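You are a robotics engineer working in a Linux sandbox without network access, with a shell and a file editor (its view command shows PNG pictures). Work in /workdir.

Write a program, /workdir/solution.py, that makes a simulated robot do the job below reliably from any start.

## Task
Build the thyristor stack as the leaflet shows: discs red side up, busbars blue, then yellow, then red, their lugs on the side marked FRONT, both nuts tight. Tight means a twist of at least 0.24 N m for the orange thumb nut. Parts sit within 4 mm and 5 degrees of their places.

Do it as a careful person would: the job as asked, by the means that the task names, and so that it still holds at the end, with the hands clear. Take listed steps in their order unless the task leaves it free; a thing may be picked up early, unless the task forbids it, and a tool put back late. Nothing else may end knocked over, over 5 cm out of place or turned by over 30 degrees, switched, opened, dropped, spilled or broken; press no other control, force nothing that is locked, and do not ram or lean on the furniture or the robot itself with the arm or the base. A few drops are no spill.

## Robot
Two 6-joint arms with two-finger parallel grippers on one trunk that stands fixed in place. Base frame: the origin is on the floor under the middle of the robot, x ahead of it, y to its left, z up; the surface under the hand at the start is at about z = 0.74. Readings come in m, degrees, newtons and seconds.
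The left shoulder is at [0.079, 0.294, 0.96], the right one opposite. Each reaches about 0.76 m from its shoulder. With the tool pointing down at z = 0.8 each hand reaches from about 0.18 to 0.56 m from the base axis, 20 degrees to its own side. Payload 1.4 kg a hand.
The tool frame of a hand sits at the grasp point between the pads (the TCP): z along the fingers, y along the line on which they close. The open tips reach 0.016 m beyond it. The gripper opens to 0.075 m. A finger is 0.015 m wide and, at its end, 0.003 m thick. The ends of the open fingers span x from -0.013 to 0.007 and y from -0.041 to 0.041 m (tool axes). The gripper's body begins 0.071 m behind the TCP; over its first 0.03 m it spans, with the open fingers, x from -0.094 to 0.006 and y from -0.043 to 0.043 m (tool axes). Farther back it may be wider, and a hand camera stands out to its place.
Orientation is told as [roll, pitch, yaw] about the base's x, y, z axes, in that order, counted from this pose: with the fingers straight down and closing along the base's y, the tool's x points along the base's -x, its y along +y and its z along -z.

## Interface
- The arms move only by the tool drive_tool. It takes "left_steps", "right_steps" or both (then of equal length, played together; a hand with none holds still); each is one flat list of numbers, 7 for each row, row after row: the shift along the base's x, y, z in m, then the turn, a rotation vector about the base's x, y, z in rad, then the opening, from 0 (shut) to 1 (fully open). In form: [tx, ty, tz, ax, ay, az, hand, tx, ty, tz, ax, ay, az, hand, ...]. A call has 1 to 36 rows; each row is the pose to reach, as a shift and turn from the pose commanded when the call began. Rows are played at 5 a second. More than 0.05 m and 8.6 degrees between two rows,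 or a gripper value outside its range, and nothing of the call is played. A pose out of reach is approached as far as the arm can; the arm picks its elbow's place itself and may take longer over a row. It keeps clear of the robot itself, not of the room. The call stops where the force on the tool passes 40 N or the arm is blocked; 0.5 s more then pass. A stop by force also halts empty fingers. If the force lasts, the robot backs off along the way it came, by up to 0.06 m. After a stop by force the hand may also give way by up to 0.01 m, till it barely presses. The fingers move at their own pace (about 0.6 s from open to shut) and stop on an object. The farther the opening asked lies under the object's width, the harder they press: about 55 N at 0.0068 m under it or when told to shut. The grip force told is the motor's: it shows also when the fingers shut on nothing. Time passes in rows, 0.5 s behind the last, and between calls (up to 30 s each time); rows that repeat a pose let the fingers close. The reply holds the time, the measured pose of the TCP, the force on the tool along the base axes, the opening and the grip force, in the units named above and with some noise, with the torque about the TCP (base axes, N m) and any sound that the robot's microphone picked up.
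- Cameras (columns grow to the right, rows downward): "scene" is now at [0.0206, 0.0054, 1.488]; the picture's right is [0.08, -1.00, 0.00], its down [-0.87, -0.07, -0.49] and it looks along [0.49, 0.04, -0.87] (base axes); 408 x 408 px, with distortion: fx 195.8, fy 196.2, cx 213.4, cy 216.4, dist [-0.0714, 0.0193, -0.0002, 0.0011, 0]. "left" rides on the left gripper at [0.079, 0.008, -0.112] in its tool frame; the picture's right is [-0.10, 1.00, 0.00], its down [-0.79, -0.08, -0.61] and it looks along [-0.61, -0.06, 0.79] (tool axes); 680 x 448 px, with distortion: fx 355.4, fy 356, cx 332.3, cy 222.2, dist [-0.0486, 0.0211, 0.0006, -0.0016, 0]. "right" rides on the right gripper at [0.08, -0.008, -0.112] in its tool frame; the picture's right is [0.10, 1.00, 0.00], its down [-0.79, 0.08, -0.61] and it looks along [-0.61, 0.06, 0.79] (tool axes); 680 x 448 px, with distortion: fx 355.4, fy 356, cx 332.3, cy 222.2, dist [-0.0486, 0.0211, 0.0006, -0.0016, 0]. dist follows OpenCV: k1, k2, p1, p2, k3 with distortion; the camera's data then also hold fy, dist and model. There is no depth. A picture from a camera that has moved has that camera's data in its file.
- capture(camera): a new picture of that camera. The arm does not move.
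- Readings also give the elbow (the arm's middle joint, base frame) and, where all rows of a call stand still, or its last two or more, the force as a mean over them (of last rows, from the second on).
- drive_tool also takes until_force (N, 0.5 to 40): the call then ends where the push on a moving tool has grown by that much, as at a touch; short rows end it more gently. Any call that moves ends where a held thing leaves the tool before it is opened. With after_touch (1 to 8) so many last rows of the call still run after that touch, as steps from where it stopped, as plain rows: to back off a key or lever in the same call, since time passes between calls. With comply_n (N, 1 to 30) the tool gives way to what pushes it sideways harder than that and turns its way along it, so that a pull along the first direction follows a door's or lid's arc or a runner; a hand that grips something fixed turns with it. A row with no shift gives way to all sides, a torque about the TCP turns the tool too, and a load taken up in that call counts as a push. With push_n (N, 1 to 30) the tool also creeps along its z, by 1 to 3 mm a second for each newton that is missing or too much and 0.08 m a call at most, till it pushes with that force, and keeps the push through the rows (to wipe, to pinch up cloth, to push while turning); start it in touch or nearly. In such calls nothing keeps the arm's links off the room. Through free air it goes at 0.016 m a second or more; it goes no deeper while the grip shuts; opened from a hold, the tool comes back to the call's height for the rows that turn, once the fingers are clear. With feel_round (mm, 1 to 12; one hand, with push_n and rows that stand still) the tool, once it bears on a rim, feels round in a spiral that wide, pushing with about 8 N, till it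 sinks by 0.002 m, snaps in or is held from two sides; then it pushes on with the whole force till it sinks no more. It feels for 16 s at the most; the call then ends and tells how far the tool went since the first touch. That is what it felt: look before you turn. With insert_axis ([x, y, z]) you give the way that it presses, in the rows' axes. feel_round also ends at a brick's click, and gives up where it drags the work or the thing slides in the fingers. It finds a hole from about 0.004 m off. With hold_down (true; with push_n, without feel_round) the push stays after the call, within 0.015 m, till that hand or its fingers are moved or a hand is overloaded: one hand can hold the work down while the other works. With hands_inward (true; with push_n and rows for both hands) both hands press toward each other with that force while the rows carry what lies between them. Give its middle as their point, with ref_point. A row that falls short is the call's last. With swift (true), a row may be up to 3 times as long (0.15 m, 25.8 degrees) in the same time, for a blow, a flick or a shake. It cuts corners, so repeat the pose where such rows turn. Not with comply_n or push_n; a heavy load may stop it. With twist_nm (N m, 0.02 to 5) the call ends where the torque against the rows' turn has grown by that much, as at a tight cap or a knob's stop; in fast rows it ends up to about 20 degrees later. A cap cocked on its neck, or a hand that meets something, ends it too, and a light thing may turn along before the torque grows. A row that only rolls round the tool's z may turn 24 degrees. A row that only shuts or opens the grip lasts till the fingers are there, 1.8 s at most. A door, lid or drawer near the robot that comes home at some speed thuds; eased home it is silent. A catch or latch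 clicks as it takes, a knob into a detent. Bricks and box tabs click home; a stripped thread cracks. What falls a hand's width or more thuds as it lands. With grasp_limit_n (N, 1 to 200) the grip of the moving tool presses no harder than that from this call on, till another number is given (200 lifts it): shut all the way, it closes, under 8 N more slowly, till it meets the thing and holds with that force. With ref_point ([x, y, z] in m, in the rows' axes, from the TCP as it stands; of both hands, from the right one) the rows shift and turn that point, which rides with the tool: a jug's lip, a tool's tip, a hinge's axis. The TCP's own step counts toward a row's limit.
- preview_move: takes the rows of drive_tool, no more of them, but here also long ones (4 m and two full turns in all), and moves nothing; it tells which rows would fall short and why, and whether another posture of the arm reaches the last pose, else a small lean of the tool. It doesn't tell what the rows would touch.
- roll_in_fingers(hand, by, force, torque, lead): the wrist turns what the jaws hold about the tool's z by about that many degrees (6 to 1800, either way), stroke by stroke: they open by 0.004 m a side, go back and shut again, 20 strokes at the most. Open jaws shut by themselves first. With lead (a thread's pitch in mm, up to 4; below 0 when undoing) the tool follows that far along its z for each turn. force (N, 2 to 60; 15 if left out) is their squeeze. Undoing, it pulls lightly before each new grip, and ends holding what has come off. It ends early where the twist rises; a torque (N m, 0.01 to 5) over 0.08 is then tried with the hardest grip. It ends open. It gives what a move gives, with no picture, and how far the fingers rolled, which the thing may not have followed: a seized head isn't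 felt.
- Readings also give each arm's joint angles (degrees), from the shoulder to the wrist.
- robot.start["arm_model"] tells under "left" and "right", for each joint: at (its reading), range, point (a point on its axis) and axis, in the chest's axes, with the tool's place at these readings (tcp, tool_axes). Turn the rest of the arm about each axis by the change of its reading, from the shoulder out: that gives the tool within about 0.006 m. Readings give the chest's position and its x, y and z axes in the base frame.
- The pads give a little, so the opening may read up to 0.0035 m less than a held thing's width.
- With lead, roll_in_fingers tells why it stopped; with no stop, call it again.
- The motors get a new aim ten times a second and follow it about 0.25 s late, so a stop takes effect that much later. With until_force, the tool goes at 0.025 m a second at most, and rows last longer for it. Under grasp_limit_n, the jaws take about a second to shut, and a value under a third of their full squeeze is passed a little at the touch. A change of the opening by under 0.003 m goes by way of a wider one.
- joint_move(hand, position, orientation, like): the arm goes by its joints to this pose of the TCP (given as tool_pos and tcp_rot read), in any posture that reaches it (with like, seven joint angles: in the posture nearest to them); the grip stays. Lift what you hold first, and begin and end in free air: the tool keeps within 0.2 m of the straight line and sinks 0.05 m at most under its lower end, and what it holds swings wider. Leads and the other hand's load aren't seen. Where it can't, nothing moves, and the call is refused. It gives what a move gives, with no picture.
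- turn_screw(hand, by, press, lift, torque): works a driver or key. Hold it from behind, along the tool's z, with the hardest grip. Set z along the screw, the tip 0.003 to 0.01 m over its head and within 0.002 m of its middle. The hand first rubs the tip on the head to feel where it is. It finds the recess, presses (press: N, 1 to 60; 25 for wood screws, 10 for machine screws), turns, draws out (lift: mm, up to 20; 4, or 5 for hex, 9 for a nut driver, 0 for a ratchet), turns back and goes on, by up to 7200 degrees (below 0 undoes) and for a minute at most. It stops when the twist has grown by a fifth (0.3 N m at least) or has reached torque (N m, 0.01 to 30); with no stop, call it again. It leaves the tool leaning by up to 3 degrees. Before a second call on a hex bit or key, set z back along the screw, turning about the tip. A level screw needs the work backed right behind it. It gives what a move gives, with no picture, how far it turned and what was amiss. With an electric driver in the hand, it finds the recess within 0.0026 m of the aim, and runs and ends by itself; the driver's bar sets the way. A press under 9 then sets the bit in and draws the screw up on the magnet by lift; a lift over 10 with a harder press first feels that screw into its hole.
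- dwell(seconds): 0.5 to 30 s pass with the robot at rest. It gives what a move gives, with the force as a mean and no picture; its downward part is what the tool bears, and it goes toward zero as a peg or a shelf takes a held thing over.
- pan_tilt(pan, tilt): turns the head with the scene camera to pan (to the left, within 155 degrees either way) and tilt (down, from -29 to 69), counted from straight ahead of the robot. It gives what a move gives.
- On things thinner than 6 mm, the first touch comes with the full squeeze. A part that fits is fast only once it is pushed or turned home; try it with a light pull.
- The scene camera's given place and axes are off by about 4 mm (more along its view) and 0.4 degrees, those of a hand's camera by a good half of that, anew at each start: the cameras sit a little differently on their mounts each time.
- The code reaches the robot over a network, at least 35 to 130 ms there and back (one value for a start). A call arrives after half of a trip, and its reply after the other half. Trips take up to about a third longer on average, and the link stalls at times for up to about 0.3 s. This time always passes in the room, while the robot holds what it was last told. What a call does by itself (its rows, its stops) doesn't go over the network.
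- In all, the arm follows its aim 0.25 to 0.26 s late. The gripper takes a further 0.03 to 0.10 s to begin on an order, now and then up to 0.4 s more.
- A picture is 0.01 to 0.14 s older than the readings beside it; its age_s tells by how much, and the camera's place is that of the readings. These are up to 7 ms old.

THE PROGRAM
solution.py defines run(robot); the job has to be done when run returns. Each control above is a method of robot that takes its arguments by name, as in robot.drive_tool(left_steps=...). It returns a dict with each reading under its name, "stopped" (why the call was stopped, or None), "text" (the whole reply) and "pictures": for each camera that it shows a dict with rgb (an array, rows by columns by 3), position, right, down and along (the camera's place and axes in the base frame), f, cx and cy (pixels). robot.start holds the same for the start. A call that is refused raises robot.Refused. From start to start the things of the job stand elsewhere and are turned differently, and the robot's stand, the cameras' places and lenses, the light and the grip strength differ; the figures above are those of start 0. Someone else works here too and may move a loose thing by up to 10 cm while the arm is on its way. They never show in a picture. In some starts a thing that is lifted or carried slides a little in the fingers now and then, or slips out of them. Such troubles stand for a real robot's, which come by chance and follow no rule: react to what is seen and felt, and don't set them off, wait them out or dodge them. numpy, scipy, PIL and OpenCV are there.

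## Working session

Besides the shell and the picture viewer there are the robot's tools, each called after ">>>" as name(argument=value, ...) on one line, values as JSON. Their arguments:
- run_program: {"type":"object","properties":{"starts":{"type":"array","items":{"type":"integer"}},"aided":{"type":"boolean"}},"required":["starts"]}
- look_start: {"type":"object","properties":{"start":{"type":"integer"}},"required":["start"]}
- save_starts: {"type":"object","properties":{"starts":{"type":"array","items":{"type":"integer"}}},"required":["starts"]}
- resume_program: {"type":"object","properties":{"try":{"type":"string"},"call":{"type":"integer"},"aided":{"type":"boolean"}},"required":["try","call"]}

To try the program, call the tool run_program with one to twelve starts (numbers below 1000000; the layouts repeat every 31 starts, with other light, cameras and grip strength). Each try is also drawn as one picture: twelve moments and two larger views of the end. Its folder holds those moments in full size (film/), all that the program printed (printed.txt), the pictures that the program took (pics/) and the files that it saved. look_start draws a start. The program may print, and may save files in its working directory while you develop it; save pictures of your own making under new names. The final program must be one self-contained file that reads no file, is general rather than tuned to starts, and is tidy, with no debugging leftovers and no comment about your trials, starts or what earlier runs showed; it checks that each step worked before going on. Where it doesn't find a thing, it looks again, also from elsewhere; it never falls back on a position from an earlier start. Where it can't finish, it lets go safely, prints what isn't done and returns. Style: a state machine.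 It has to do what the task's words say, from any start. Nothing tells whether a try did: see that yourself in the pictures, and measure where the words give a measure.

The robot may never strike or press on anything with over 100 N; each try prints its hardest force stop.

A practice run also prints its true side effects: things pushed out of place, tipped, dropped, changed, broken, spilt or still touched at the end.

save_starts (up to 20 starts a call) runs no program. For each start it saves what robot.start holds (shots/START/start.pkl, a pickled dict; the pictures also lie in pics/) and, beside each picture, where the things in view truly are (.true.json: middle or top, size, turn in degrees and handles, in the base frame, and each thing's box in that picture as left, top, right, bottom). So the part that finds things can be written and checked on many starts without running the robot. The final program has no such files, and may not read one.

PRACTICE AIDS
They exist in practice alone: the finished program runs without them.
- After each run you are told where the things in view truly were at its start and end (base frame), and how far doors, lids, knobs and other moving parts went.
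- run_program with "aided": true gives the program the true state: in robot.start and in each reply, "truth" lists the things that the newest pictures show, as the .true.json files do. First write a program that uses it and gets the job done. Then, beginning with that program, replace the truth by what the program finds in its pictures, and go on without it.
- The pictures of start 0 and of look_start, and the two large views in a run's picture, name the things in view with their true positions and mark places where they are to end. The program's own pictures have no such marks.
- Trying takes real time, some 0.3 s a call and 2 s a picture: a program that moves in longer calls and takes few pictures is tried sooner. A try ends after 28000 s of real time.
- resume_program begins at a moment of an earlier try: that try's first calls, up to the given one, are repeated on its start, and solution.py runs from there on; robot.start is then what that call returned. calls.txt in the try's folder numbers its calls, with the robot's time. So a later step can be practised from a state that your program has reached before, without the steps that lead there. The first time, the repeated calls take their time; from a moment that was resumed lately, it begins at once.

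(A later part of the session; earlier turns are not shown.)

```bash
cd /workdir; ls; wc -l src/* dev/*.py; cat dev/build.py; cat src/a_geometry.py src/b_shapes.py
```

```text
dev
m.png
pics
runs
shots
solution.py
src
start0
survey.py
survey2.py
t2.txt
   165 src/a_geometry.py
   270 src/b_shapes.py
   167 src/c_belief.py
   155 src/d_vision.py
    86 src/e_room.py
   130 src/f_arm.py
    65 src/g_eyes.py
   298 src/h_planner.py
   356 src/m_job.py
    24 dev/base.py
    10 dev/build.py
    60 dev/collect.py
    11 dev/crop.py
    34 dev/dbg.py
    21 dev/e1.py
    20 dev/e2.py
    72 dev/fing.py
   142 dev/hooks.py
    49 dev/kin.py
     4 dev/lib.py
    41 dev/mock.py
    14 dev/mont.py
    23 dev/off.py
   179 dev/see0.py
    23 dev/t1.py
    12 dev/t10.py
    11 dev/t11.py
     3 dev/t12.py
    17 dev/t13.py
    27 dev/t2.py
    50 dev/t3.py
    27 dev/t4.py
    22 dev/t5.py
    41 dev/t6.py
    15 dev/t7.py
    13 dev/t8.py
    45 dev/t9.py
    15 dev/x_haul.py
    39 dev/x_nut.py
    14 dev/x_prev.py
  2770 total
import sys,glob
# build.py [KEY=value ...] [extra.py]
opt=dict(RESUME='None',STOP_AT='99',VERBOSE='0');extra=[]
for a in sys.argv[1:]:
    if '=' in a: k,v=a.split('=',1);opt[k]=repr(glob.glob('/workdir/runs/%s*'%v)[0]) if k=='RESUME' else v
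    else: extra.append(open(a).read())
src='\n\n'.join(open(f).read().strip('\n')+'\n' for f in sorted(glob.glob('/workdir/src/[a-y]_*.py')))
if 'COLOURS = ' not in src: src+="COLOURS={k:0 for k in 'mat grey copper blue yellow red orange brown brass wood black slate'.split()}\n"
open('/workdir/solution.py','w').write(src+open('/workdir/dev/hooks.py').read()+open('/workdir/dev/dbg.py').read()+''.join('%s=%s\n'%kv for kv in opt.items())+'\n'.join(extra))
print(opt)
from collections import namedtuple

import cv2
import numpy as np
from scipy import ndimage
from scipy.sparse.csgraph import dijkstra
from scipy.spatial import ConvexHull
from scipy.spatial.transform import Rotation

MM, DEG = 1e-3, np.pi / 180
EX, EY, EZ = np.eye(3)
TABLE = 0.74


class Trouble(Exception):
    """A step did not work out."""


# ---------------------------------------------------------------- rigid motions

def shift(x=0.0, y=0.0, z=0.0):
    x, y, z = np.broadcast_arrays(x, y, z)
    T = np.tile(np.eye(4), x.shape + (1, 1))
    T[..., :3, 3] = np.stack([x, y, z], -1)
    return T


def turn(axis, angle):
    """Turn about the x (0), y (1) or z (2) axis."""
    i, j = (axis + 1) % 3, (axis + 2) % 3
    T = np.tile(np.eye(4), np.shape(angle) + (1, 1))
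    T[..., i, i] = T[..., j, j] = np.cos(angle)
    T[..., j, i] = np.sin(angle)
    T[..., i, j] = -np.sin(angle)
    return T


def inv(T):
    out = T.copy()
    out[..., :3, :3] = T[..., :3, :3].swapaxes(-1, -2)
    out[..., :3, 3:] = -out[..., :3, :3] @ T[..., :3, 3:]
    return out


def carry(T, points):
    return points @ T[..., :3, :3].swapaxes(-1, -2) + T[..., None, :3, 3]


def nudge(x):
    """The motion of a shift and a rotation vector."""
    x = np.asarray(x, float)
    T = shift(x[..., 0], x[..., 1], x[..., 2])
    T[..., :3, :3] = Rotation.from_rotvec(x[..., 3:]).as_matrix()
    return T


def step_between(A, B):
    """Shift and rotation vector from A to B, in the axes that both are given in."""
    spin = Rotation.from_matrix(B[..., :3, :3] @ A[..., :3, :3].swapaxes(-1, -2))
    return np.concatenate([B[..., :3, 3] - A[..., :3, 3], spin.as_rotvec()], -1)


def stepped(A, step):
    T = nudge(step)
    T[..., :3, :3] = T[..., :3, :3] @ A[..., :3, :3]
    T[..., :3, 3] += A[..., :3, 3]
    return T


def between(A, B, count):
    return stepped(A, np.linspace(0, 1, count + 1)[1:, None] * step_between(A, B))


def adjoint(T):
    R, p = T[:3, :3], T[:3, 3]
    return np.block([[R, np.cross(p, R.T).T], [np.zeros((3, 3)), R]])


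def norm(v):
    return np.linalg.norm(v, axis=-1)


def yaw_of(T):
    return np.arctan2(T[..., 1, 0], T[..., 0, 0])


def wrap(angle, period=2 * np.pi):
    return (angle + period / 2) % period - period / 2


def grid(*axes):
    """All combinations of the given values, as one flat array for each axis."""
    return [a.ravel() for a in np.meshgrid(*axes, indexing='ij')]


def spread(xy, z, tilt, yaw):
    """Standard deviations of a pose, from mm and degrees."""
    return np.array([xy * MM, xy * MM, z * MM, tilt * DEG, tilt * DEG, yaw * DEG])


DOWN = turn(1, np.pi)


def tool_axes(heading, lean, roll=0.0):
    """The tool pointing down, leant forward along its heading, rolled about its fingers."""
    return turn(2, heading) @ turn(1, -np.asarray(lean)) @ turn(2, roll) @ DOWN


# ---------------------------------------------------------------- convex solids

FACES = 14


def solid(corners):
    """Half-spaces (normal, offset) of the hull of some points, padded to one length."""
    planes = np.unique(ConvexHull(corners).equations.round(7), axis=0) * [1, 1, 1, -1]
    return planes[np.arange(FACES) % len(planes)]


def box_corners(low, high):
    return np.stack(grid(*zip(low, high)), 1).astype(float)


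def moved_solids(T, solids):
    normals = solids[..., :3] @ T[:3, :3].T
    return np.concatenate([normals, solids[..., 3:] + normals @ T[:3, 3:]], -1)


def hidden(eye, points, solids):
    """Which points lie behind one of the solids."""
    if not len(solids) or not len(points):
        return np.zeros(len(points), bool)
    rays = points - eye
    slope = (rays @ solids[..., :3].reshape(-1, 3).T).reshape(len(rays), -1, FACES)
    t = (solids[..., 3] - solids[..., :3] @ eye - 0.3 * MM) / (slope + 1e-12)
    enter = np.where(slope < 0, t, 0).max(2)
    leave = np.where(slope < 0, 9, t).min(2)
    return (enter < np.minimum(leave, 1 - MM / norm(rays)[:, None])).any(1)


def box_distance(points, low, high):
    out = np.maximum(low - points, points - high)
    return norm(np.maximum(out, 0)) + np.minimum(out.max(-1), 0)


class Field:
    """Distance to a union of convex hulls, looked up in a grid."""

    def __init__(self, hulls, cell, pad=0.036):
        corners = np.vstack(hulls)
        self.cell, self.low = cell, corners.min(0) - pad
        self.size = np.ceil((corners.max(0) + pad - self.low) / cell).astype(int) + 1
        x, y, z = np.ix_(*[self.low[k] + cell * np.arange(self.size[k]) for k in range(3)])
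        free = np.ones(self.size, bool)
        for hull in hulls:
            free &= np.any([a * x + b * y + c * z > d + cell / 2
                            for a, b, c, d in ConvexHull(hull).equations * [1, 1, 1, -1]], 0)
        distance = ndimage.distance_transform_edt(free) - ndimage.distance_transform_edt(~free)
        self.values = (distance * cell).astype(np.float32)

    def __call__(self, points):
        index = np.clip(((points - self.low) / self.cell + 0.5).astype(np.int32), 0, self.size - 1)
        return self.values[index[..., 0], index[..., 1], index[..., 2]]


# ---------------------------------------------------------------- the parts, drawn in mm

ROD_X, ROD_TOP = 42 * MM, 188 * MM
HOLES = np.array([[-ROD_X, 0, 0], [ROD_X, 0, 0]])
CLUMP = 15 * MM
PAD = np.array([[1, 0, 13]]) * MM
TIP = np.array([[-5, 0, 16], [6, 0, 16]]) * MM
LEANS = (0, 10, 20, 28, 35, 40, 44, 48, 52, 56)


def around(count):
    a = (np.arange(count) + 0.5) * 2 * np.pi / count
    return np.c_[np.cos(a), np.sin(a), 0 * a]


def spaced(low, high, gap):
    return np.linspace(low, high, int(np.ceil((high - low) / gap)) + 1)


class Shape:
    """Edges and coloured spots to see a thing by; hulls and skin points to keep clear of it."""

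    def __init__(self, name, height, symmetry, weight):
        self.name, self.height, self.symmetry, self.weight = name, height * MM, symmetry, weight
        self.edges, self.drums, self.spots, self.hulls, self.skin, self.grips = [], [], [], [], [], []

    def edge(self, point, along, first, second, dark, outline_only):
        self.edges.append(np.r_[np.multiply(point, MM), along, first, second, dark, outline_only])

    def circle(self, x, z, radius, up, out, count, outline_only=False, dark=0):
        for e in around(count):
            self.edge([x, 0, z] + radius * e, np.cross(EZ, e), up * EZ, out * e, dark * e, outline_only)

    def box(self, low, high, counts=(0, 0, 0), outline_only=False):
        ends, axes = np.array([low, high], float), np.eye(3)
        self.hulls.append(box_corners(low, high) * MM)
        points = np.stack(grid(*[spaced(a, b, 5) for a, b in zip(low, high)]), 1)
        self.skin.append(points[(points[:, None] == ends).any((1, 2))] * MM)
        for k, count in enumerate(counts):
            i, j = (k + 1) % 3, (k + 2) % 3
            for a, b, t in zip(*grid([0, 1], [0, 1], (np.arange(count) + 0.5) / max(count, 1))):
                point = np.zeros(3)
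                point[[i, j, k]] = ends[a, i], ends[b, j], low[k] + t * (high[k] - low[k])
                self.edge(point, axes[k], axes[i] * (2 * a - 1), axes[j] * (2 * b - 1), 0 * EZ, outline_only)

    def drum(self, x, radius, low, high, sides=0, dark=0):
        rims = [[x, 0, z] + radius * around(12) for z in (low, high)]
        self.hulls.append(np.vstack(rims) * MM)
        self.skin += [([x, 0, z] + radius * around(int(radius * 1.3) + 2)) * MM for z in spaced(low, high, 5)]
        self.skin += [([x, 0, high] + r * around(int(r) + 1)) * MM for r in spaced(0, radius, 6)]
        for t in (np.arange(sides) + 0.5) / max(sides, 1):
            self.drums.append([x * MM, 0, (low + t * (high - low)) * MM, radius * MM, dark])

    def ring(self, z):
        for radius, out in ((19.4, 1), (17.0, -1)):
            self.circle(0, z + 3, radius, 1, out, 18, True, -out)
            self.circle(0, z, radius, -1, out, 18, True, -out)
        self.skin.append((18.5 * around(24) + [0, 0, z + 3]) * MM)

    def holes(self, low, high, radius, dark):
        for x in (-42, 42):
            self.circle(x, high, radius, 1, -1, 10, not dark, -dark)
            self.circle(x, low, radius, -1, -1, 10, not dark, -dark)

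    def paint(self, colour, points, normal=EZ):
        points = np.stack(grid(*points), 1) if isinstance(points, tuple) else points
        self.spots.append(np.c_[points * MM, np.broadcast_to(normal, points.shape),
                                np.full(len(points), list(COLOURS).index(colour))])

    def grip(self, width, x, y, low, heading, leans, cost=0.0):
        """Ways to pinch the thing on the upright line through (x, y), with the fingertips down to a height."""
        for lean in leans:
            T = tool_axes(heading * DEG, lean * DEG)
            T[:3, 3] = np.array([x, y, 0]) * MM - carry(T, PAD)[0]
            T[2, 3] = low * MM - carry(T, TIP)[:, 2].min() + T[2, 3]
            self.grips.append((T, width * MM, cost + abs(lean) / 40))

    def finish(self):
        count = int(round(2 * np.pi / (self.symmetry or 10 * DEG)))
        self.twins = turn(2, np.arange(count) * 2 * np.pi / count)
        self.edges, self.drums = np.array(self.edges), np.array(self.drums).reshape(-1, 5)
        self.spots, self.skin = np.vstack(self.spots), np.vstack(self.skin)
        self.solids = np.array([solid(hull) for hull in self.hulls])
        self.corners = np.vstack(self.hulls)
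        self.middle = (self.corners.min(0) + self.corners.max(0)) / 2
        self.radius = norm(self.corners - self.middle).max()
        self.field = Field(self.hulls, 1.5 * MM)
        cells = np.unique(np.floor((self.skin - self.middle) / CLUMP + 0.5), axis=0, return_inverse=True)[1].ravel()
        clumps = [self.skin[cells == k] for k in range(cells.max() + 1)]
        self.clumps = np.array([clump[np.linspace(0, len(clump) - 1, 16).round().astype(int)] for clump in clumps])
        return self

    def outline(self, eye):
        """Edge points that face an eye: their places, their directions and their darker sides."""
        E = self.edges
        view = eye - E[:, :3]
        view /= norm(view)[:, None]
        a, b = (view * E[:, 6:9]).sum(1), (view * E[:, 9:12]).sum(1)
        sharp = np.where(E[:, 12:15].any(1), a > 0.15, (a > 0) | (b > 0))
        found = [E[np.where(E[:, 15] > 0, (a > 0) ^ (b > 0), sharp)][:, [0, 1, 2, 3, 4, 5, 12, 13, 14]]]
        centre, radius, dark = self.drums[:, :3], self.drums[:, 3:4], self.drums[:, 4:]
        toward = (eye - centre) * [1, 1, 0]
        cosine = np.minimum(radius / norm(toward)[:, None], 0.99)
        toward /= norm(toward)[:, None]
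        for side in (1, -1):
            out = toward * cosine + side * np.cross(EZ, toward) * np.sqrt(1 - cosine ** 2)
            found.append(np.c_[centre + radius * out, 0 * out + EZ, out * dark])
        return np.vstack(found)


def foot_shape():
    s = Shape('foot', 15.5, 2 * np.pi, 12.0)
    s.box((-65, -37.5, 0), (65, 37.5, 15.5), (12, 7, 1))
    s.ring(15.5)
    for x in (-42, 42):
        s.drum(x, 5.1, 15.5, 162, sides=20, dark=-1)
        s.drum(x, 3.8, 165, 187, sides=4)
        s.circle(x, 15.5, 5.1, -1, 1, 10, True, -1)
        s.paint('black', ([x], [0], spaced(40, 150, 12)), 0 * EZ)
    s.paint('slate', (spaced(-59, 59, 17), [-31, -22, 22, 31], [15.5]))
    return s.finish()


def rest_shape():
    s = Shape('busbar rest', 10, np.pi, 1.0)
    for x in (-44, 44):
        s.box((x - 10, -125, 0), (x + 10, 125, 10), (2, 24, 0))
        s.paint('wood', ([x - 6, x + 6], spaced(-120, 120, 16), [10]))
    for y in (-45, 45):
        s.box((-34, y - 6, 0), (34, y + 6, 4))
    return s.finish()


def block_shape():
    s = Shape('cooling block', 22, np.pi, 2.5)
    s.box((-55, -28, 0), (55, 28, 22), (12, 7, 0))
    s.ring(22)
    s.holes(0, 22, 6.5, 1)
    s.paint('grey', (spaced(-50, 50, 20), [-23, 23], [22]))
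    s.paint('grey', ([-50, -28, 0, 28, 50], [-10, 10], [22]))
    s.paint('black', 18.2 * around(6) + 24 * EZ)
    s.paint('grey', (spaced(-50, 50, 20), [-23, -11, 11, 23], [0]), -EZ)
    for x in (-48, -42, -34, -24, -12, 0, 15, 30):
        s.grip(56, x, 0, 4, 0, (-20, -10) + LEANS, abs(x) / 15)
    return s.finish()


def insulator_shape():
    s = Shape('insulator', 18, 0, 0.4)
    s.drum(0, 20.9, 4.3, 13.5, sides=3)
    s.drum(0, 15.5, 0, 18)
    for up, body, boss in ((1, 13.5, 18), (-1, 4.3, 0)):
        s.circle(0, body, 20.8, up, 1, 24, up < 0)
        s.circle(0, boss, 15.5, up, 1, 20, up < 0)
        s.paint('brown', np.vstack([18 * around(10) + body * EZ, 8 * around(5) + boss * EZ]), up * EZ)
    s.paint('brown', 21 * around(10) + 9 * EZ, around(10))
    s.grip(42, 0, 0, 2.5, 0, (-20, -12) + LEANS[:-1])
    s.grip(42, 0, 0, 6, 0, (56, 61, 63))
    return s.finish()


def disc_shape():
    s = Shape('disc', 20, 0, 1.2)
    s.drum(0, 23.5, 6, 16, sides=3)
    s.drum(0, 25, 4, 6)
    s.drum(0, 15.5, 0, 20)
    s.circle(0, 16, 23.4, 1, 1, 24)
    s.circle(0, 4, 25, -1, 1, 24, True)
    for up, boss in ((1, 20), (-1, 0)):
        s.circle(0, boss, 15.5, up, 1, 20, up < 0)
        s.paint('grey', 9 * around(7) + boss * EZ, up * EZ)
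    s.paint('red', 20.5 * around(14) + 16 * EZ)
    s.paint('grey', 20.5 * around(14) + 4 * EZ, -EZ)
    s.paint('grey', 23.5 * around(10) + 11 * EZ, around(10))
    s.grip(50, 0, 0, 2.5, 0, (-20, -12) + LEANS + (60, 63, 66, 69))
    return s.finish()


def busbar_shape(colour, x):
    s = Shape(colour + ' busbar', 3, 2 * np.pi, 1.0)
    s.lug = x * MM
    s.box((-53.7, -14.4, 0), (53.7, 14.4, 3), (12, 4, 0), True)
    s.box((x - 9, -50, 0), (x + 9, -14.4, 3), (0, 4, 0), True)
    s.box((x - 9, -50, 0), (x + 9, -46.5, 24), (4, 0, 4), True)
    s.holes(0, 3, 7.1, 0)
    for z, up in ((3, EZ), (0, -EZ)):
        s.paint('copper', (spaced(-49, 49, 14), [-10, 10], [z]), up)
        s.paint('copper', ([x], [-20, -26], [z]), up)
        s.paint(colour, ([x - 5, x + 5], [-42, -36], [z]), up)
    for y, out in ((-50, -EY), (-46.5, EY)):
        s.paint(colour, ([x - 5, x + 5], [y], [6, 15]), out)
    for heading in (90, -90):
        s.grip(18, x, -48, 3, heading, LEANS)
    for heading in (0, 180):
        s.grip(3.5, x, -48.2, 7, heading, LEANS[:7], 1)
    return s.finish()


def bar_shape():
    s = Shape('clamp bar', 10, np.pi, 2.5)
    s.box((-58, -15, 0), (58, 15, 10), (12, 4, 1))
    s.holes(0, 10, 4.5, 1)
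    for z, up in ((10, EZ), (0, -EZ)):
        s.paint('brass', (spaced(-53, 53, 12), [-10, 10], [z]), up)
    for side in (-1, 1):
        s.paint('brass', (spaced(-50, 50, 25), [15 * side], [5]), side * EY)
    for x in (-50, -35, -20, 0, 20):
        s.grip(30, x, 0, 1.5, 0, (-20, -10) + LEANS, abs(x) / 15)
    return s.finish()


def nut_shape():
    s = Shape('thumb nut', 20, 0, 0.2)
    s.drum(0, 15.7, 6, 20, sides=4)
    s.drum(0, 8, 0, 6)
    s.circle(0, 20, 15.6, 1, 1, 24, True)
    s.circle(0, 6, 15.6, -1, 1, 24, True)
    s.circle(0, 20, 4.1, 1, -1, 8, False, -1)
    for z, up in ((20, EZ), (6, -EZ)):
        s.paint('orange', 12 * around(10) + z * EZ, up)
    s.paint('orange', 15 * around(10) + 13 * EZ, around(10))
    s.grip(31, 0, 0, 5, 0, LEANS)
    s.grip(31, 0, 0, 7, 0, (56, 60, 64))
    return s.finish()


# ---------------------------------------------------------------- the gripper, drawn in mm

FULL_OPENING = 0.075
FINGER_OUTLINE = np.array([[9.0, 16.6, -41.1], [7.2, 7.0, -13.5], [6.3, 2.7, 15.4], [5.0, 0.4, 15.9],
                           [-6.1, -0.1, 14.1], [-31.6, 0.6, -17.1]]) * MM
CAMERA_MIDDLE = np.array([0.087, 0, -0.122])


def slices(*rows):
    """A piece of a finger from its cuts: (z, far x, near x, thickness)."""
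    return np.vstack([box_corners((far, 0, z), (near, thick, z)) for z, far, near, thick in rows]) * MM


class Gripper:
    FINGER = [slices((16, -5, 6, 3), (-12, -30, 7, 7)), slices((-12, -30, 7, 7), (-38, -60, 8, 17)),
              slices((-38, -60, 8, 17), (-51, -95, 8, 19), (-58, -95, 8, 21), (-72, -95, 8, 25))]

    def __init__(self, side):
        camera = shift(*CAMERA_MIDDLE + 0.008 * side * EY) @ turn(2, 5.8 * side * DEG) @ turn(1, -38 * DEG)
        self.body = [box_corners((-94, -44, -101), (6, 44, -70)) * MM,
                     np.vstack([[-44, 0, z] + 33 * around(12) for z in (-101, -190)]) * MM,
                     carry(camera, box_corners((-13.5,) * 3, (13.5,) * 3) * MM),
                     carry(camera, box_corners((-5,) * 3, (5,) * 3) * MM)]
        self.body[3] = np.vstack([self.body[3], box_corners((-20, -5, -133), (-20, 5, -117)) * MM])
        self.finger_field, self.body_field = Field(self.FINGER, MM), Field(self.body, 2 * MM)
        self.finger_solids = np.array([solid(hull) for hull in self.FINGER])
        self.body_solids = np.array([solid(hull) for hull in self.body])

    def distance(self, points, opening, tips):
        """Distance of points from the gripper, with a discount on what lies at the fingertips."""
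        folded = np.stack([points[..., 0], abs(points[..., 1]) - opening / 2, points[..., 2]], -1)
        discount = tips * np.clip(points[..., 2] / TIP[0, 2], 0, 1)
        return np.minimum(self.finger_field(folded) + discount, self.body_field(points))

    def corners(self, opening):
        finger = np.unique(np.vstack(self.FINGER), axis=0) + opening / 2 * EY
        return np.vstack([finger, finger * [1, -1, 1]]), np.vstack(self.body[:3])

    def solids(self, opening, own_eye):
        finger = moved_solids(shift(y=opening / 2), self.finger_solids)
        out = np.concatenate([finger, finger * [1, -1, 1, 1], self.body_solids[:2 if own_eye else 4]])
        return out + [0, 0, 0, (1.5 if own_eye else 4) * MM]
```

```bash
cd /workdir; cat src/c_belief.py src/d_vision.py
```

```text
# ---------------------------------------------------------------- what the robot believes

class Belief:
    """One Kalman filter over the errors of the arms, the cameras and all things."""

    def __init__(self):
        self.frames, self.cov = [], np.zeros((0, 0))

    def add(self, frame, sigma):
        frame.slot = slice(len(self.cov), len(self.cov) + len(sigma))
        self.frames.append(frame)
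        self.cov = np.pad(self.cov, (0, len(sigma)))
        self.loosen(frame, sigma)

    def loosen(self, frame, sigma):
        self.cov[frame.slot, frame.slot] += np.diag(sigma ** 2) if sigma.ndim == 1 else sigma @ sigma.T

    def put(self, frame, T, sigma, parent=None):
        """Forget where a frame was: it is now at T in its parent."""
        frame.T, frame.parent = T, parent
        self.cov[frame.slot] = self.cov[:, frame.slot] = 0
        self.loosen(frame, sigma)

    def link(self, frame, other=None):
        """How the errors move a frame against another, in the frame's own axes."""
        J = frame.jacobian(len(self.cov))
        if other is not None:
            J = J - other.jacobian(len(self.cov))
        return adjoint(inv(frame.world())) @ J

    def doubt(self, frame, other=None):
        H = self.link(frame, other)
        return H @ self.cov @ H.T

    def learn(self, frame, other, weight, pull, floor):
        """Take in a sighting, given as the normal equations of the frame's relative pose."""
        soften = np.linalg.inv(np.eye(6) + weight * floor ** 2)
        weight, pull = soften @ weight, soften @ pull
        H = self.link(frame, other)
        cross = self.cov @ H.T
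        gain = cross @ np.linalg.inv(np.eye(6) + weight @ H @ cross)
        self.cov -= gain @ weight @ cross.T
        self.cov = (self.cov + self.cov.T) / 2
        change = gain @ pull
        for each in self.frames:
            each.correct(change[each.slot])


class Frame:
    """An uncertain pose in a parent frame, or in the room."""

    def __init__(self, belief, T, sigma, parent=None):
        self.T, self.parent = T, parent
        belief.add(self, sigma)

    def world(self):
        return self.T if self.parent is None else self.parent.world() @ self.T

    def jacobian(self, size):
        J = np.zeros((6, size)) if self.parent is None else self.parent.jacobian(size)
        J[:, self.slot] = adjoint(self.world())
        return J

    def correct(self, change):
        self.T = self.T @ nudge(change)


SHOULDER_OUT, UPPER_ARM, FOREARM, WRIST_LINK = 0.02, 0.264, 0.2522, 0.074
FOREARM_RISE = 13.76 * DEG
WRIST_TO_TCP = shift(0.1663, 0, -0.0441) @ turn(1, np.pi / 2)
JOINT_AXES = [2, 1, 1, 1, 2, 0]
JOINT_LOW = np.array([-140, -88, 0, -88, -88, -118]) * DEG
JOINT_HIGH = np.array([140, 118, 161, 88, 88, 118]) * DEG


def chain(q):
    """Frames of the six joints and the tool for yaw, shoulder, bend, pitch, side and roll."""
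    links = [shift(), shift(SHOULDER_OUT), shift(z=UPPER_ARM) @ turn(1, -np.pi / 2),
             shift(FOREARM) @ turn(1, FOREARM_RISE), shift(WRIST_LINK), shift()]
    frames = [np.eye(4)]
    for k, link in enumerate(links):
        frames.append(frames[-1] @ link @ turn(JOINT_AXES[k], q[..., k]))
    return np.stack(frames[1:] + [frames[-1] @ WRIST_TO_TCP], -3)


def unchain(T):
    """Joint angles for a tool pose, elbow up. Out of reach, the bend is zero."""
    W = T @ inv(WRIST_TO_TCP)
    yaw = np.arctan2(W[..., 1, 3], W[..., 0, 3])
    M = turn(2, -yaw) @ W
    pitch = wrap(np.arctan2(-M[..., 2, 0], M[..., 0, 0]) - np.pi / 2) + np.pi / 2
    out = M[..., 0, 3] - SHOULDER_OUT - WRIST_LINK * np.cos(pitch)
    up = M[..., 2, 3] + WRIST_LINK * np.sin(pitch)
    cosine = (out ** 2 + up ** 2 - UPPER_ARM ** 2 - FOREARM ** 2) / (2 * UPPER_ARM * FOREARM)
    bend = np.arccos(np.clip(cosine, -1, 1))
    rise = np.arctan2(up, out) + np.arctan2(FOREARM * np.sin(bend), UPPER_ARM + FOREARM * np.cos(bend))
    return np.stack([yaw, np.pi / 2 - rise, bend, pitch + rise - bend - FOREARM_RISE,
                     np.arcsin(np.clip(M[..., 1, 0], -1, 1)), np.arctan2(-M[..., 1, 2], M[..., 1, 1])], -1)


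def joint_lines(frames):
    axes = np.stack([frames[..., k, :3, axis] for k, axis in enumerate(JOINT_AXES)], -2)
    return frames[..., :6, :3, 3], axes


def weight_torque(frames, point, first=6):
    """Torque of one newton of weight at a point on each joint before it."""
    places, axes = joint_lines(frames)
    return -np.cross(axes, point[..., None, :] - places)[..., 2] * (np.arange(6) < first)


class Hand:
    """Where a tool truly is: the joints have offsets, give under load and have some play."""

    OFFSET = np.array([1.5, 2, 2, 3, 3, 3]) * DEG
    GIVE = np.array([0, 0.06, 0.1, 0.5, 0.5, 0.5]) * DEG
    PLAY = np.array([0.06, 0.05, 0.06, 0.12, 0.12, 0.15]) * DEG

    def __init__(self, belief, place):
        self.belief, self.place = belief, place
        self.base = Frame(belief, place, spread(2, 2, 0.3, 0.3))
        self.error, self.q, self.load = np.zeros(18), np.zeros(6), 0.0
        belief.add(self, np.r_[self.OFFSET, self.GIVE, self.PLAY])

    def torque(self, q):
        F = chain(q)
        return (weight_torque(F, F[..., 2, :3, 3], 2) * 13 + weight_torque(F, F[..., 3, :3, 3], 3) * 10
                + weight_torque(F, carry(F[..., 6, :, :], np.array([[-0.044, 0, -0.11]]))[..., 0, :]) * 9
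                + weight_torque(F, F[..., 6, :3, 3]) * self.load)

    def offset(self, q):
        return self.error[:6] + self.error[6:12] * self.torque(q) + self.error[12:]

    def frames(self, q):
        return self.base.T @ chain(q + self.offset(q))

    def world(self):
        return self.frames(self.q)[6]

    def joints(self, T, margin=3 * DEG, bend=14 * DEG):
        """Joint readings that bring the tool to T, and whether the arm can take them."""
        true = unchain(inv(self.base.T) @ T)
        q = true - self.offset(true - self.offset(true))
        ok = ((q > JOINT_LOW + margin) & (q < JOINT_HIGH - margin)).all(-1)
        return q, ok & (np.minimum(q[..., 2], true[..., 2]) > bend)

    def read(self, T):
        q = unchain(inv(self.place) @ T)
        keep = np.exp(-abs(q - self.q) / (3 * DEG) - 0.02)
        self.q = q
        self.error[12:] *= keep
        cov, play = self.belief.cov, slice(self.slot.stop - 6, self.slot.stop)
        cov[play] *= keep[:, None]
        cov[:, play] *= keep
        cov[play, play] += np.diag((1 - keep ** 2) * self.PLAY ** 2)

    def jacobian(self, size):
        J = self.base.jacobian(size)
        places, axes = joint_lines(self.frames(self.q))
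        screws = np.vstack([np.cross(places, axes).T, axes.T])
        J[:, self.slot] = np.hstack([screws, screws * self.torque(self.q), screws])
        return J

    def correct(self, change):
        self.error += change


# ---------------------------------------------------------------- pictures

def camera_pose(picture):
    u, _, vt = np.linalg.svd(np.c_[picture['right'], picture['down'], picture['along']])
    T = shift(*picture['position'])
    T[:3, :3] = u @ vt
    return T


def sample(image, uv):
    flat = uv.reshape(-1, uv.shape[-2], 2).astype(np.float32)
    values = np.concatenate([cv2.remap(image, part, None, cv2.INTER_LINEAR, borderMode=cv2.BORDER_REPLICATE)
                             for part in np.array_split(flat, len(flat) // 30000 + 1)])
    return values.reshape(uv.shape[:-1] + image.shape[2:])


class Picture:
    def __init__(self, data, camera):
        self.camera, self.rgb = camera, np.asarray(data['rgb'], np.float32)
        self.size = np.array(self.rgb.shape[1::-1])
        self.focal = np.array([data['f'], data.get('fy', data['f'])])
        self.centre = np.array([data['cx'], data['cy']])
        self.lens = np.array(data.get('dist', np.zeros(5)), float)
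        self.smooth = cv2.GaussianBlur(self.rgb, (0, 0), 0.7)
        level = np.median(self.smooth, (0, 1)) + 15
        image = self.smooth * (90 / np.sqrt(level * level.mean())).astype(np.float32)
        self.gx, self.gy = cv2.Scharr(image, -1, 1, 0) / 32, cv2.Scharr(image, -1, 0, 1) / 32
        xx, yy, xy = (cv2.GaussianBlur((a * b).sum(2), (0, 0), 1.5)
                      for a, b in ((self.gx, self.gx), (self.gy, self.gy), (self.gx, self.gy)))
        self.grain = np.dstack([xx - yy, 2 * xy]) / (xx + yy + 6)[..., None]

    def project(self, points):
        """Pixels of points that are given in the camera's axes."""
        depth = np.maximum(points[..., 2], 1e-3)
        x, y = points[..., 0] / depth, points[..., 1] / depth
        r = np.minimum(x * x + y * y, 2.5)
        k1, k2, p1, p2 = self.lens[:4]
        g = 1 + k1 * r + k2 * r * r
        return np.stack([x * g + 2 * p1 * x * y + p2 * (r + 2 * x * x),
                         y * g + p1 * (r + 2 * y * y) + 2 * p2 * x * y], -1) * self.focal + self.centre

    def shows(self, points, blockers):
        uv = self.project(points)
        ok = (uv > 3).all(1) & (uv < self.size - 4).all(1) & (points[:, 2] > 0.03)
        ok[ok] = ~hidden(np.zeros(3), points[ok], blockers)
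        return ok

    def across(self, points, along, dark):
        """Pixels of edge points, the normals of the edges there, and which way is darker."""
        uv = self.project(points)
        tangent = self.project(points + 1e-4 * along) - uv
        normal = tangent[..., ::-1] * [-1, 1] / (norm(tangent)[..., None] + 1e-12)
        return uv, normal, np.sign(((self.project(points + 1e-4 * dark) - uv) * normal).sum(-1))

    def edge_offsets(self, uv, normal, darker, span):
        """How far along each normal the likeliest edge lies, and whether there is one."""
        steps = np.arange(-span, span + 0.01, 0.5)
        line = uv[:, None] + steps[:, None] * normal[:, None]
        gx, gy = sample(self.gx, line), sample(self.gy, line)
        nx, ny = normal[:, 0, None, None], normal[:, 1, None, None]
        slope = gx * nx + gy * ny
        strength = norm(slope)
        peak = np.zeros(strength.shape, bool)
        peak[:, 1:-1] = (strength[:, 1:-1] >= strength[:, :-2]) & (strength[:, 1:-1] > strength[:, 2:])
        peak &= (norm(gy * nx - gx * ny) < 0.6 * strength) & (strength > 2) & (darker[:, None] * slope.sum(2) <= 0)
        score = peak * np.sqrt(np.minimum(strength, 14)) * np.exp(-(steps / span) ** 2)
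        rows, best = np.arange(len(uv)), score.argmax(1)
        found, best = score[rows, best] > 0, np.clip(best, 1, len(steps) - 2)
        a, b, c = (strength[rows, best + k] for k in (-1, 0, 1))
        return found * (steps[best] + 0.25 * (a - c) / np.minimum(a - 2 * b + c, -1e-6)), found

    def facing_edges(self, shape, T, blockers):
        edges = shape.outline(inv(T)[:3, 3])
        return edges[self.shows(carry(T, edges[:, :3]), np.concatenate([blockers, moved_solids(T, shape.solids)]))]

    def sweep(self, shape, T, doubt, blockers, keep=4):
        """The poses near T whose edges best follow the grain of the picture."""
        edges = self.facing_edges(shape, T, blockers)
        if len(edges) < 8:
            return [T]
        edges, random = edges[::len(edges) // 60 + 1], np.random.default_rng(0)
        values, axes = np.linalg.eigh(doubt)
        best = np.zeros((1, 6))
        for scale, count in ((1.1, 2000), (0.3, 800), (0.15, 400)):
            x = best[np.arange(count) % len(best)]
            x[len(best):] += scale * (random.normal(size=(count - len(best), 6)) * np.sqrt(abs(values))) @ axes.T
            poses = T @ nudge(x)
            uv = self.project(carry(poses, edges[:, :3]))
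            t = self.project(carry(poses, edges[:, :3] + 1e-4 * edges[:, 3:6])) - uv
            twice = np.stack([t[..., 1] ** 2 - t[..., 0] ** 2, -2 * t[..., 0] * t[..., 1]], -1)
            score = (sample(self.grain, uv) * twice / (norm(twice)[..., None] + 1e-12)).sum(2).mean(1)
            chosen = []
            while len(chosen) < 12 and score.max() > -1:
                chosen.append(score.argmax())
                score[norm(uv[:, ::6] - uv[chosen[-1], ::6]).mean(1) < 3] = -1
            best = x[chosen]
        return list(T @ nudge(best[:keep]))


class Fit:
    """A shape laid onto the edges of a picture, starting from a guess."""

    def __init__(self, picture, shape, expected, doubt, blockers, guess=None, spans=(5, 4, 3, 2.5, 2)):
        self.share, self.count, self.surprise, self.T = 0.0, 0, np.inf, expected
        prior = np.linalg.inv(doubt + np.diag(spread(0.1, 0.1, 0.1, 0.1) ** 2))
        x = np.zeros(6) if guess is None else step_between(np.eye(4), inv(expected) @ guess)
        for round_, span in enumerate(spans):
            T = expected @ nudge(x)
            if round_ % 2 == 0:
                edges = picture.facing_edges(shape, T, blockers)
            if len(edges) < 8:
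                return
            points, R = carry(T, edges[:, :3]), T[:3, :3]
            uv, normal, darker = picture.across(points, edges[:, 3:6] @ R.T, edges[:, 6:] @ R.T)
            offset, found = picture.edge_offsets(uv, normal, darker, span)
            slope = ((picture.project(points + 1e-5 * R.T[:, None]) - uv) * normal).sum(2).T / 1e-5
            J, dx = np.c_[slope, np.cross(edges[:, :3], slope)], np.zeros(6)
            for scale in (0.6, 0.45, 0.35, 0.35):
                w = found / (1 + ((offset - J @ dx) / (scale * span)) ** 2) ** 2 / 0.6 ** 2
                self.weight = (J.T * w) @ J
                self.pull = self.weight @ x + (J.T * w) @ offset
                dx = np.linalg.solve(self.weight + prior, self.pull) - x
            x = x + dx
        self.matched = found & (abs(offset - J @ dx) < 1)
        self.T, self.edges, self.surprise = expected @ nudge(x), edges, x @ prior @ x
        self.share, self.count = self.matched.mean(), len(edges)


def best_fit(picture, shape, expected, doubt, blockers, guess=None):
    """Fit from the expected pose; sweep for better beginnings when that is not clearly right."""
    fits = [Fit(picture, shape, expected, doubt, blockers, guess)]
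    blur = np.sqrt(np.trace(doubt[:3, :3])) * picture.focal[0] / norm(expected[:3, 3])
    if blur > 5 or (blur > 2.5 and fits[0].share < 0.7):
        starts = picture.sweep(shape, expected if guess is None else guess, doubt, blockers)
        fits += [Fit(picture, shape, expected, doubt, blockers, start) for start in starts]
    return max(fits, key=lambda fit: fit.share * np.sqrt(fit.count) - 0.02 * min(fit.surprise, 100))


class Fingers:
    """The outline of the open fingers, as their own camera sees it."""

    solids = np.zeros((0, FACES, 4))

    def __init__(self, opening):
        rows = []
        for a, b, count in zip(FINGER_OUTLINE, FINGER_OUTLINE[1:], (8, 10, 2, 5, 12)):
            inward = np.array([-0.004, 0.003, -0.008]) - (a + b) / 2
            for t in np.arange(1, count + 1) / (count + 1):
                rows.append(np.r_[a + t * (b - a) + opening / 2 * EY, (b - a) / norm(b - a), inward / norm(inward)])
        self.rows = np.vstack([rows, np.array(rows) * np.tile([1, -1, 1], 3)])

    def outline(self, eye):
        return self.rows
```

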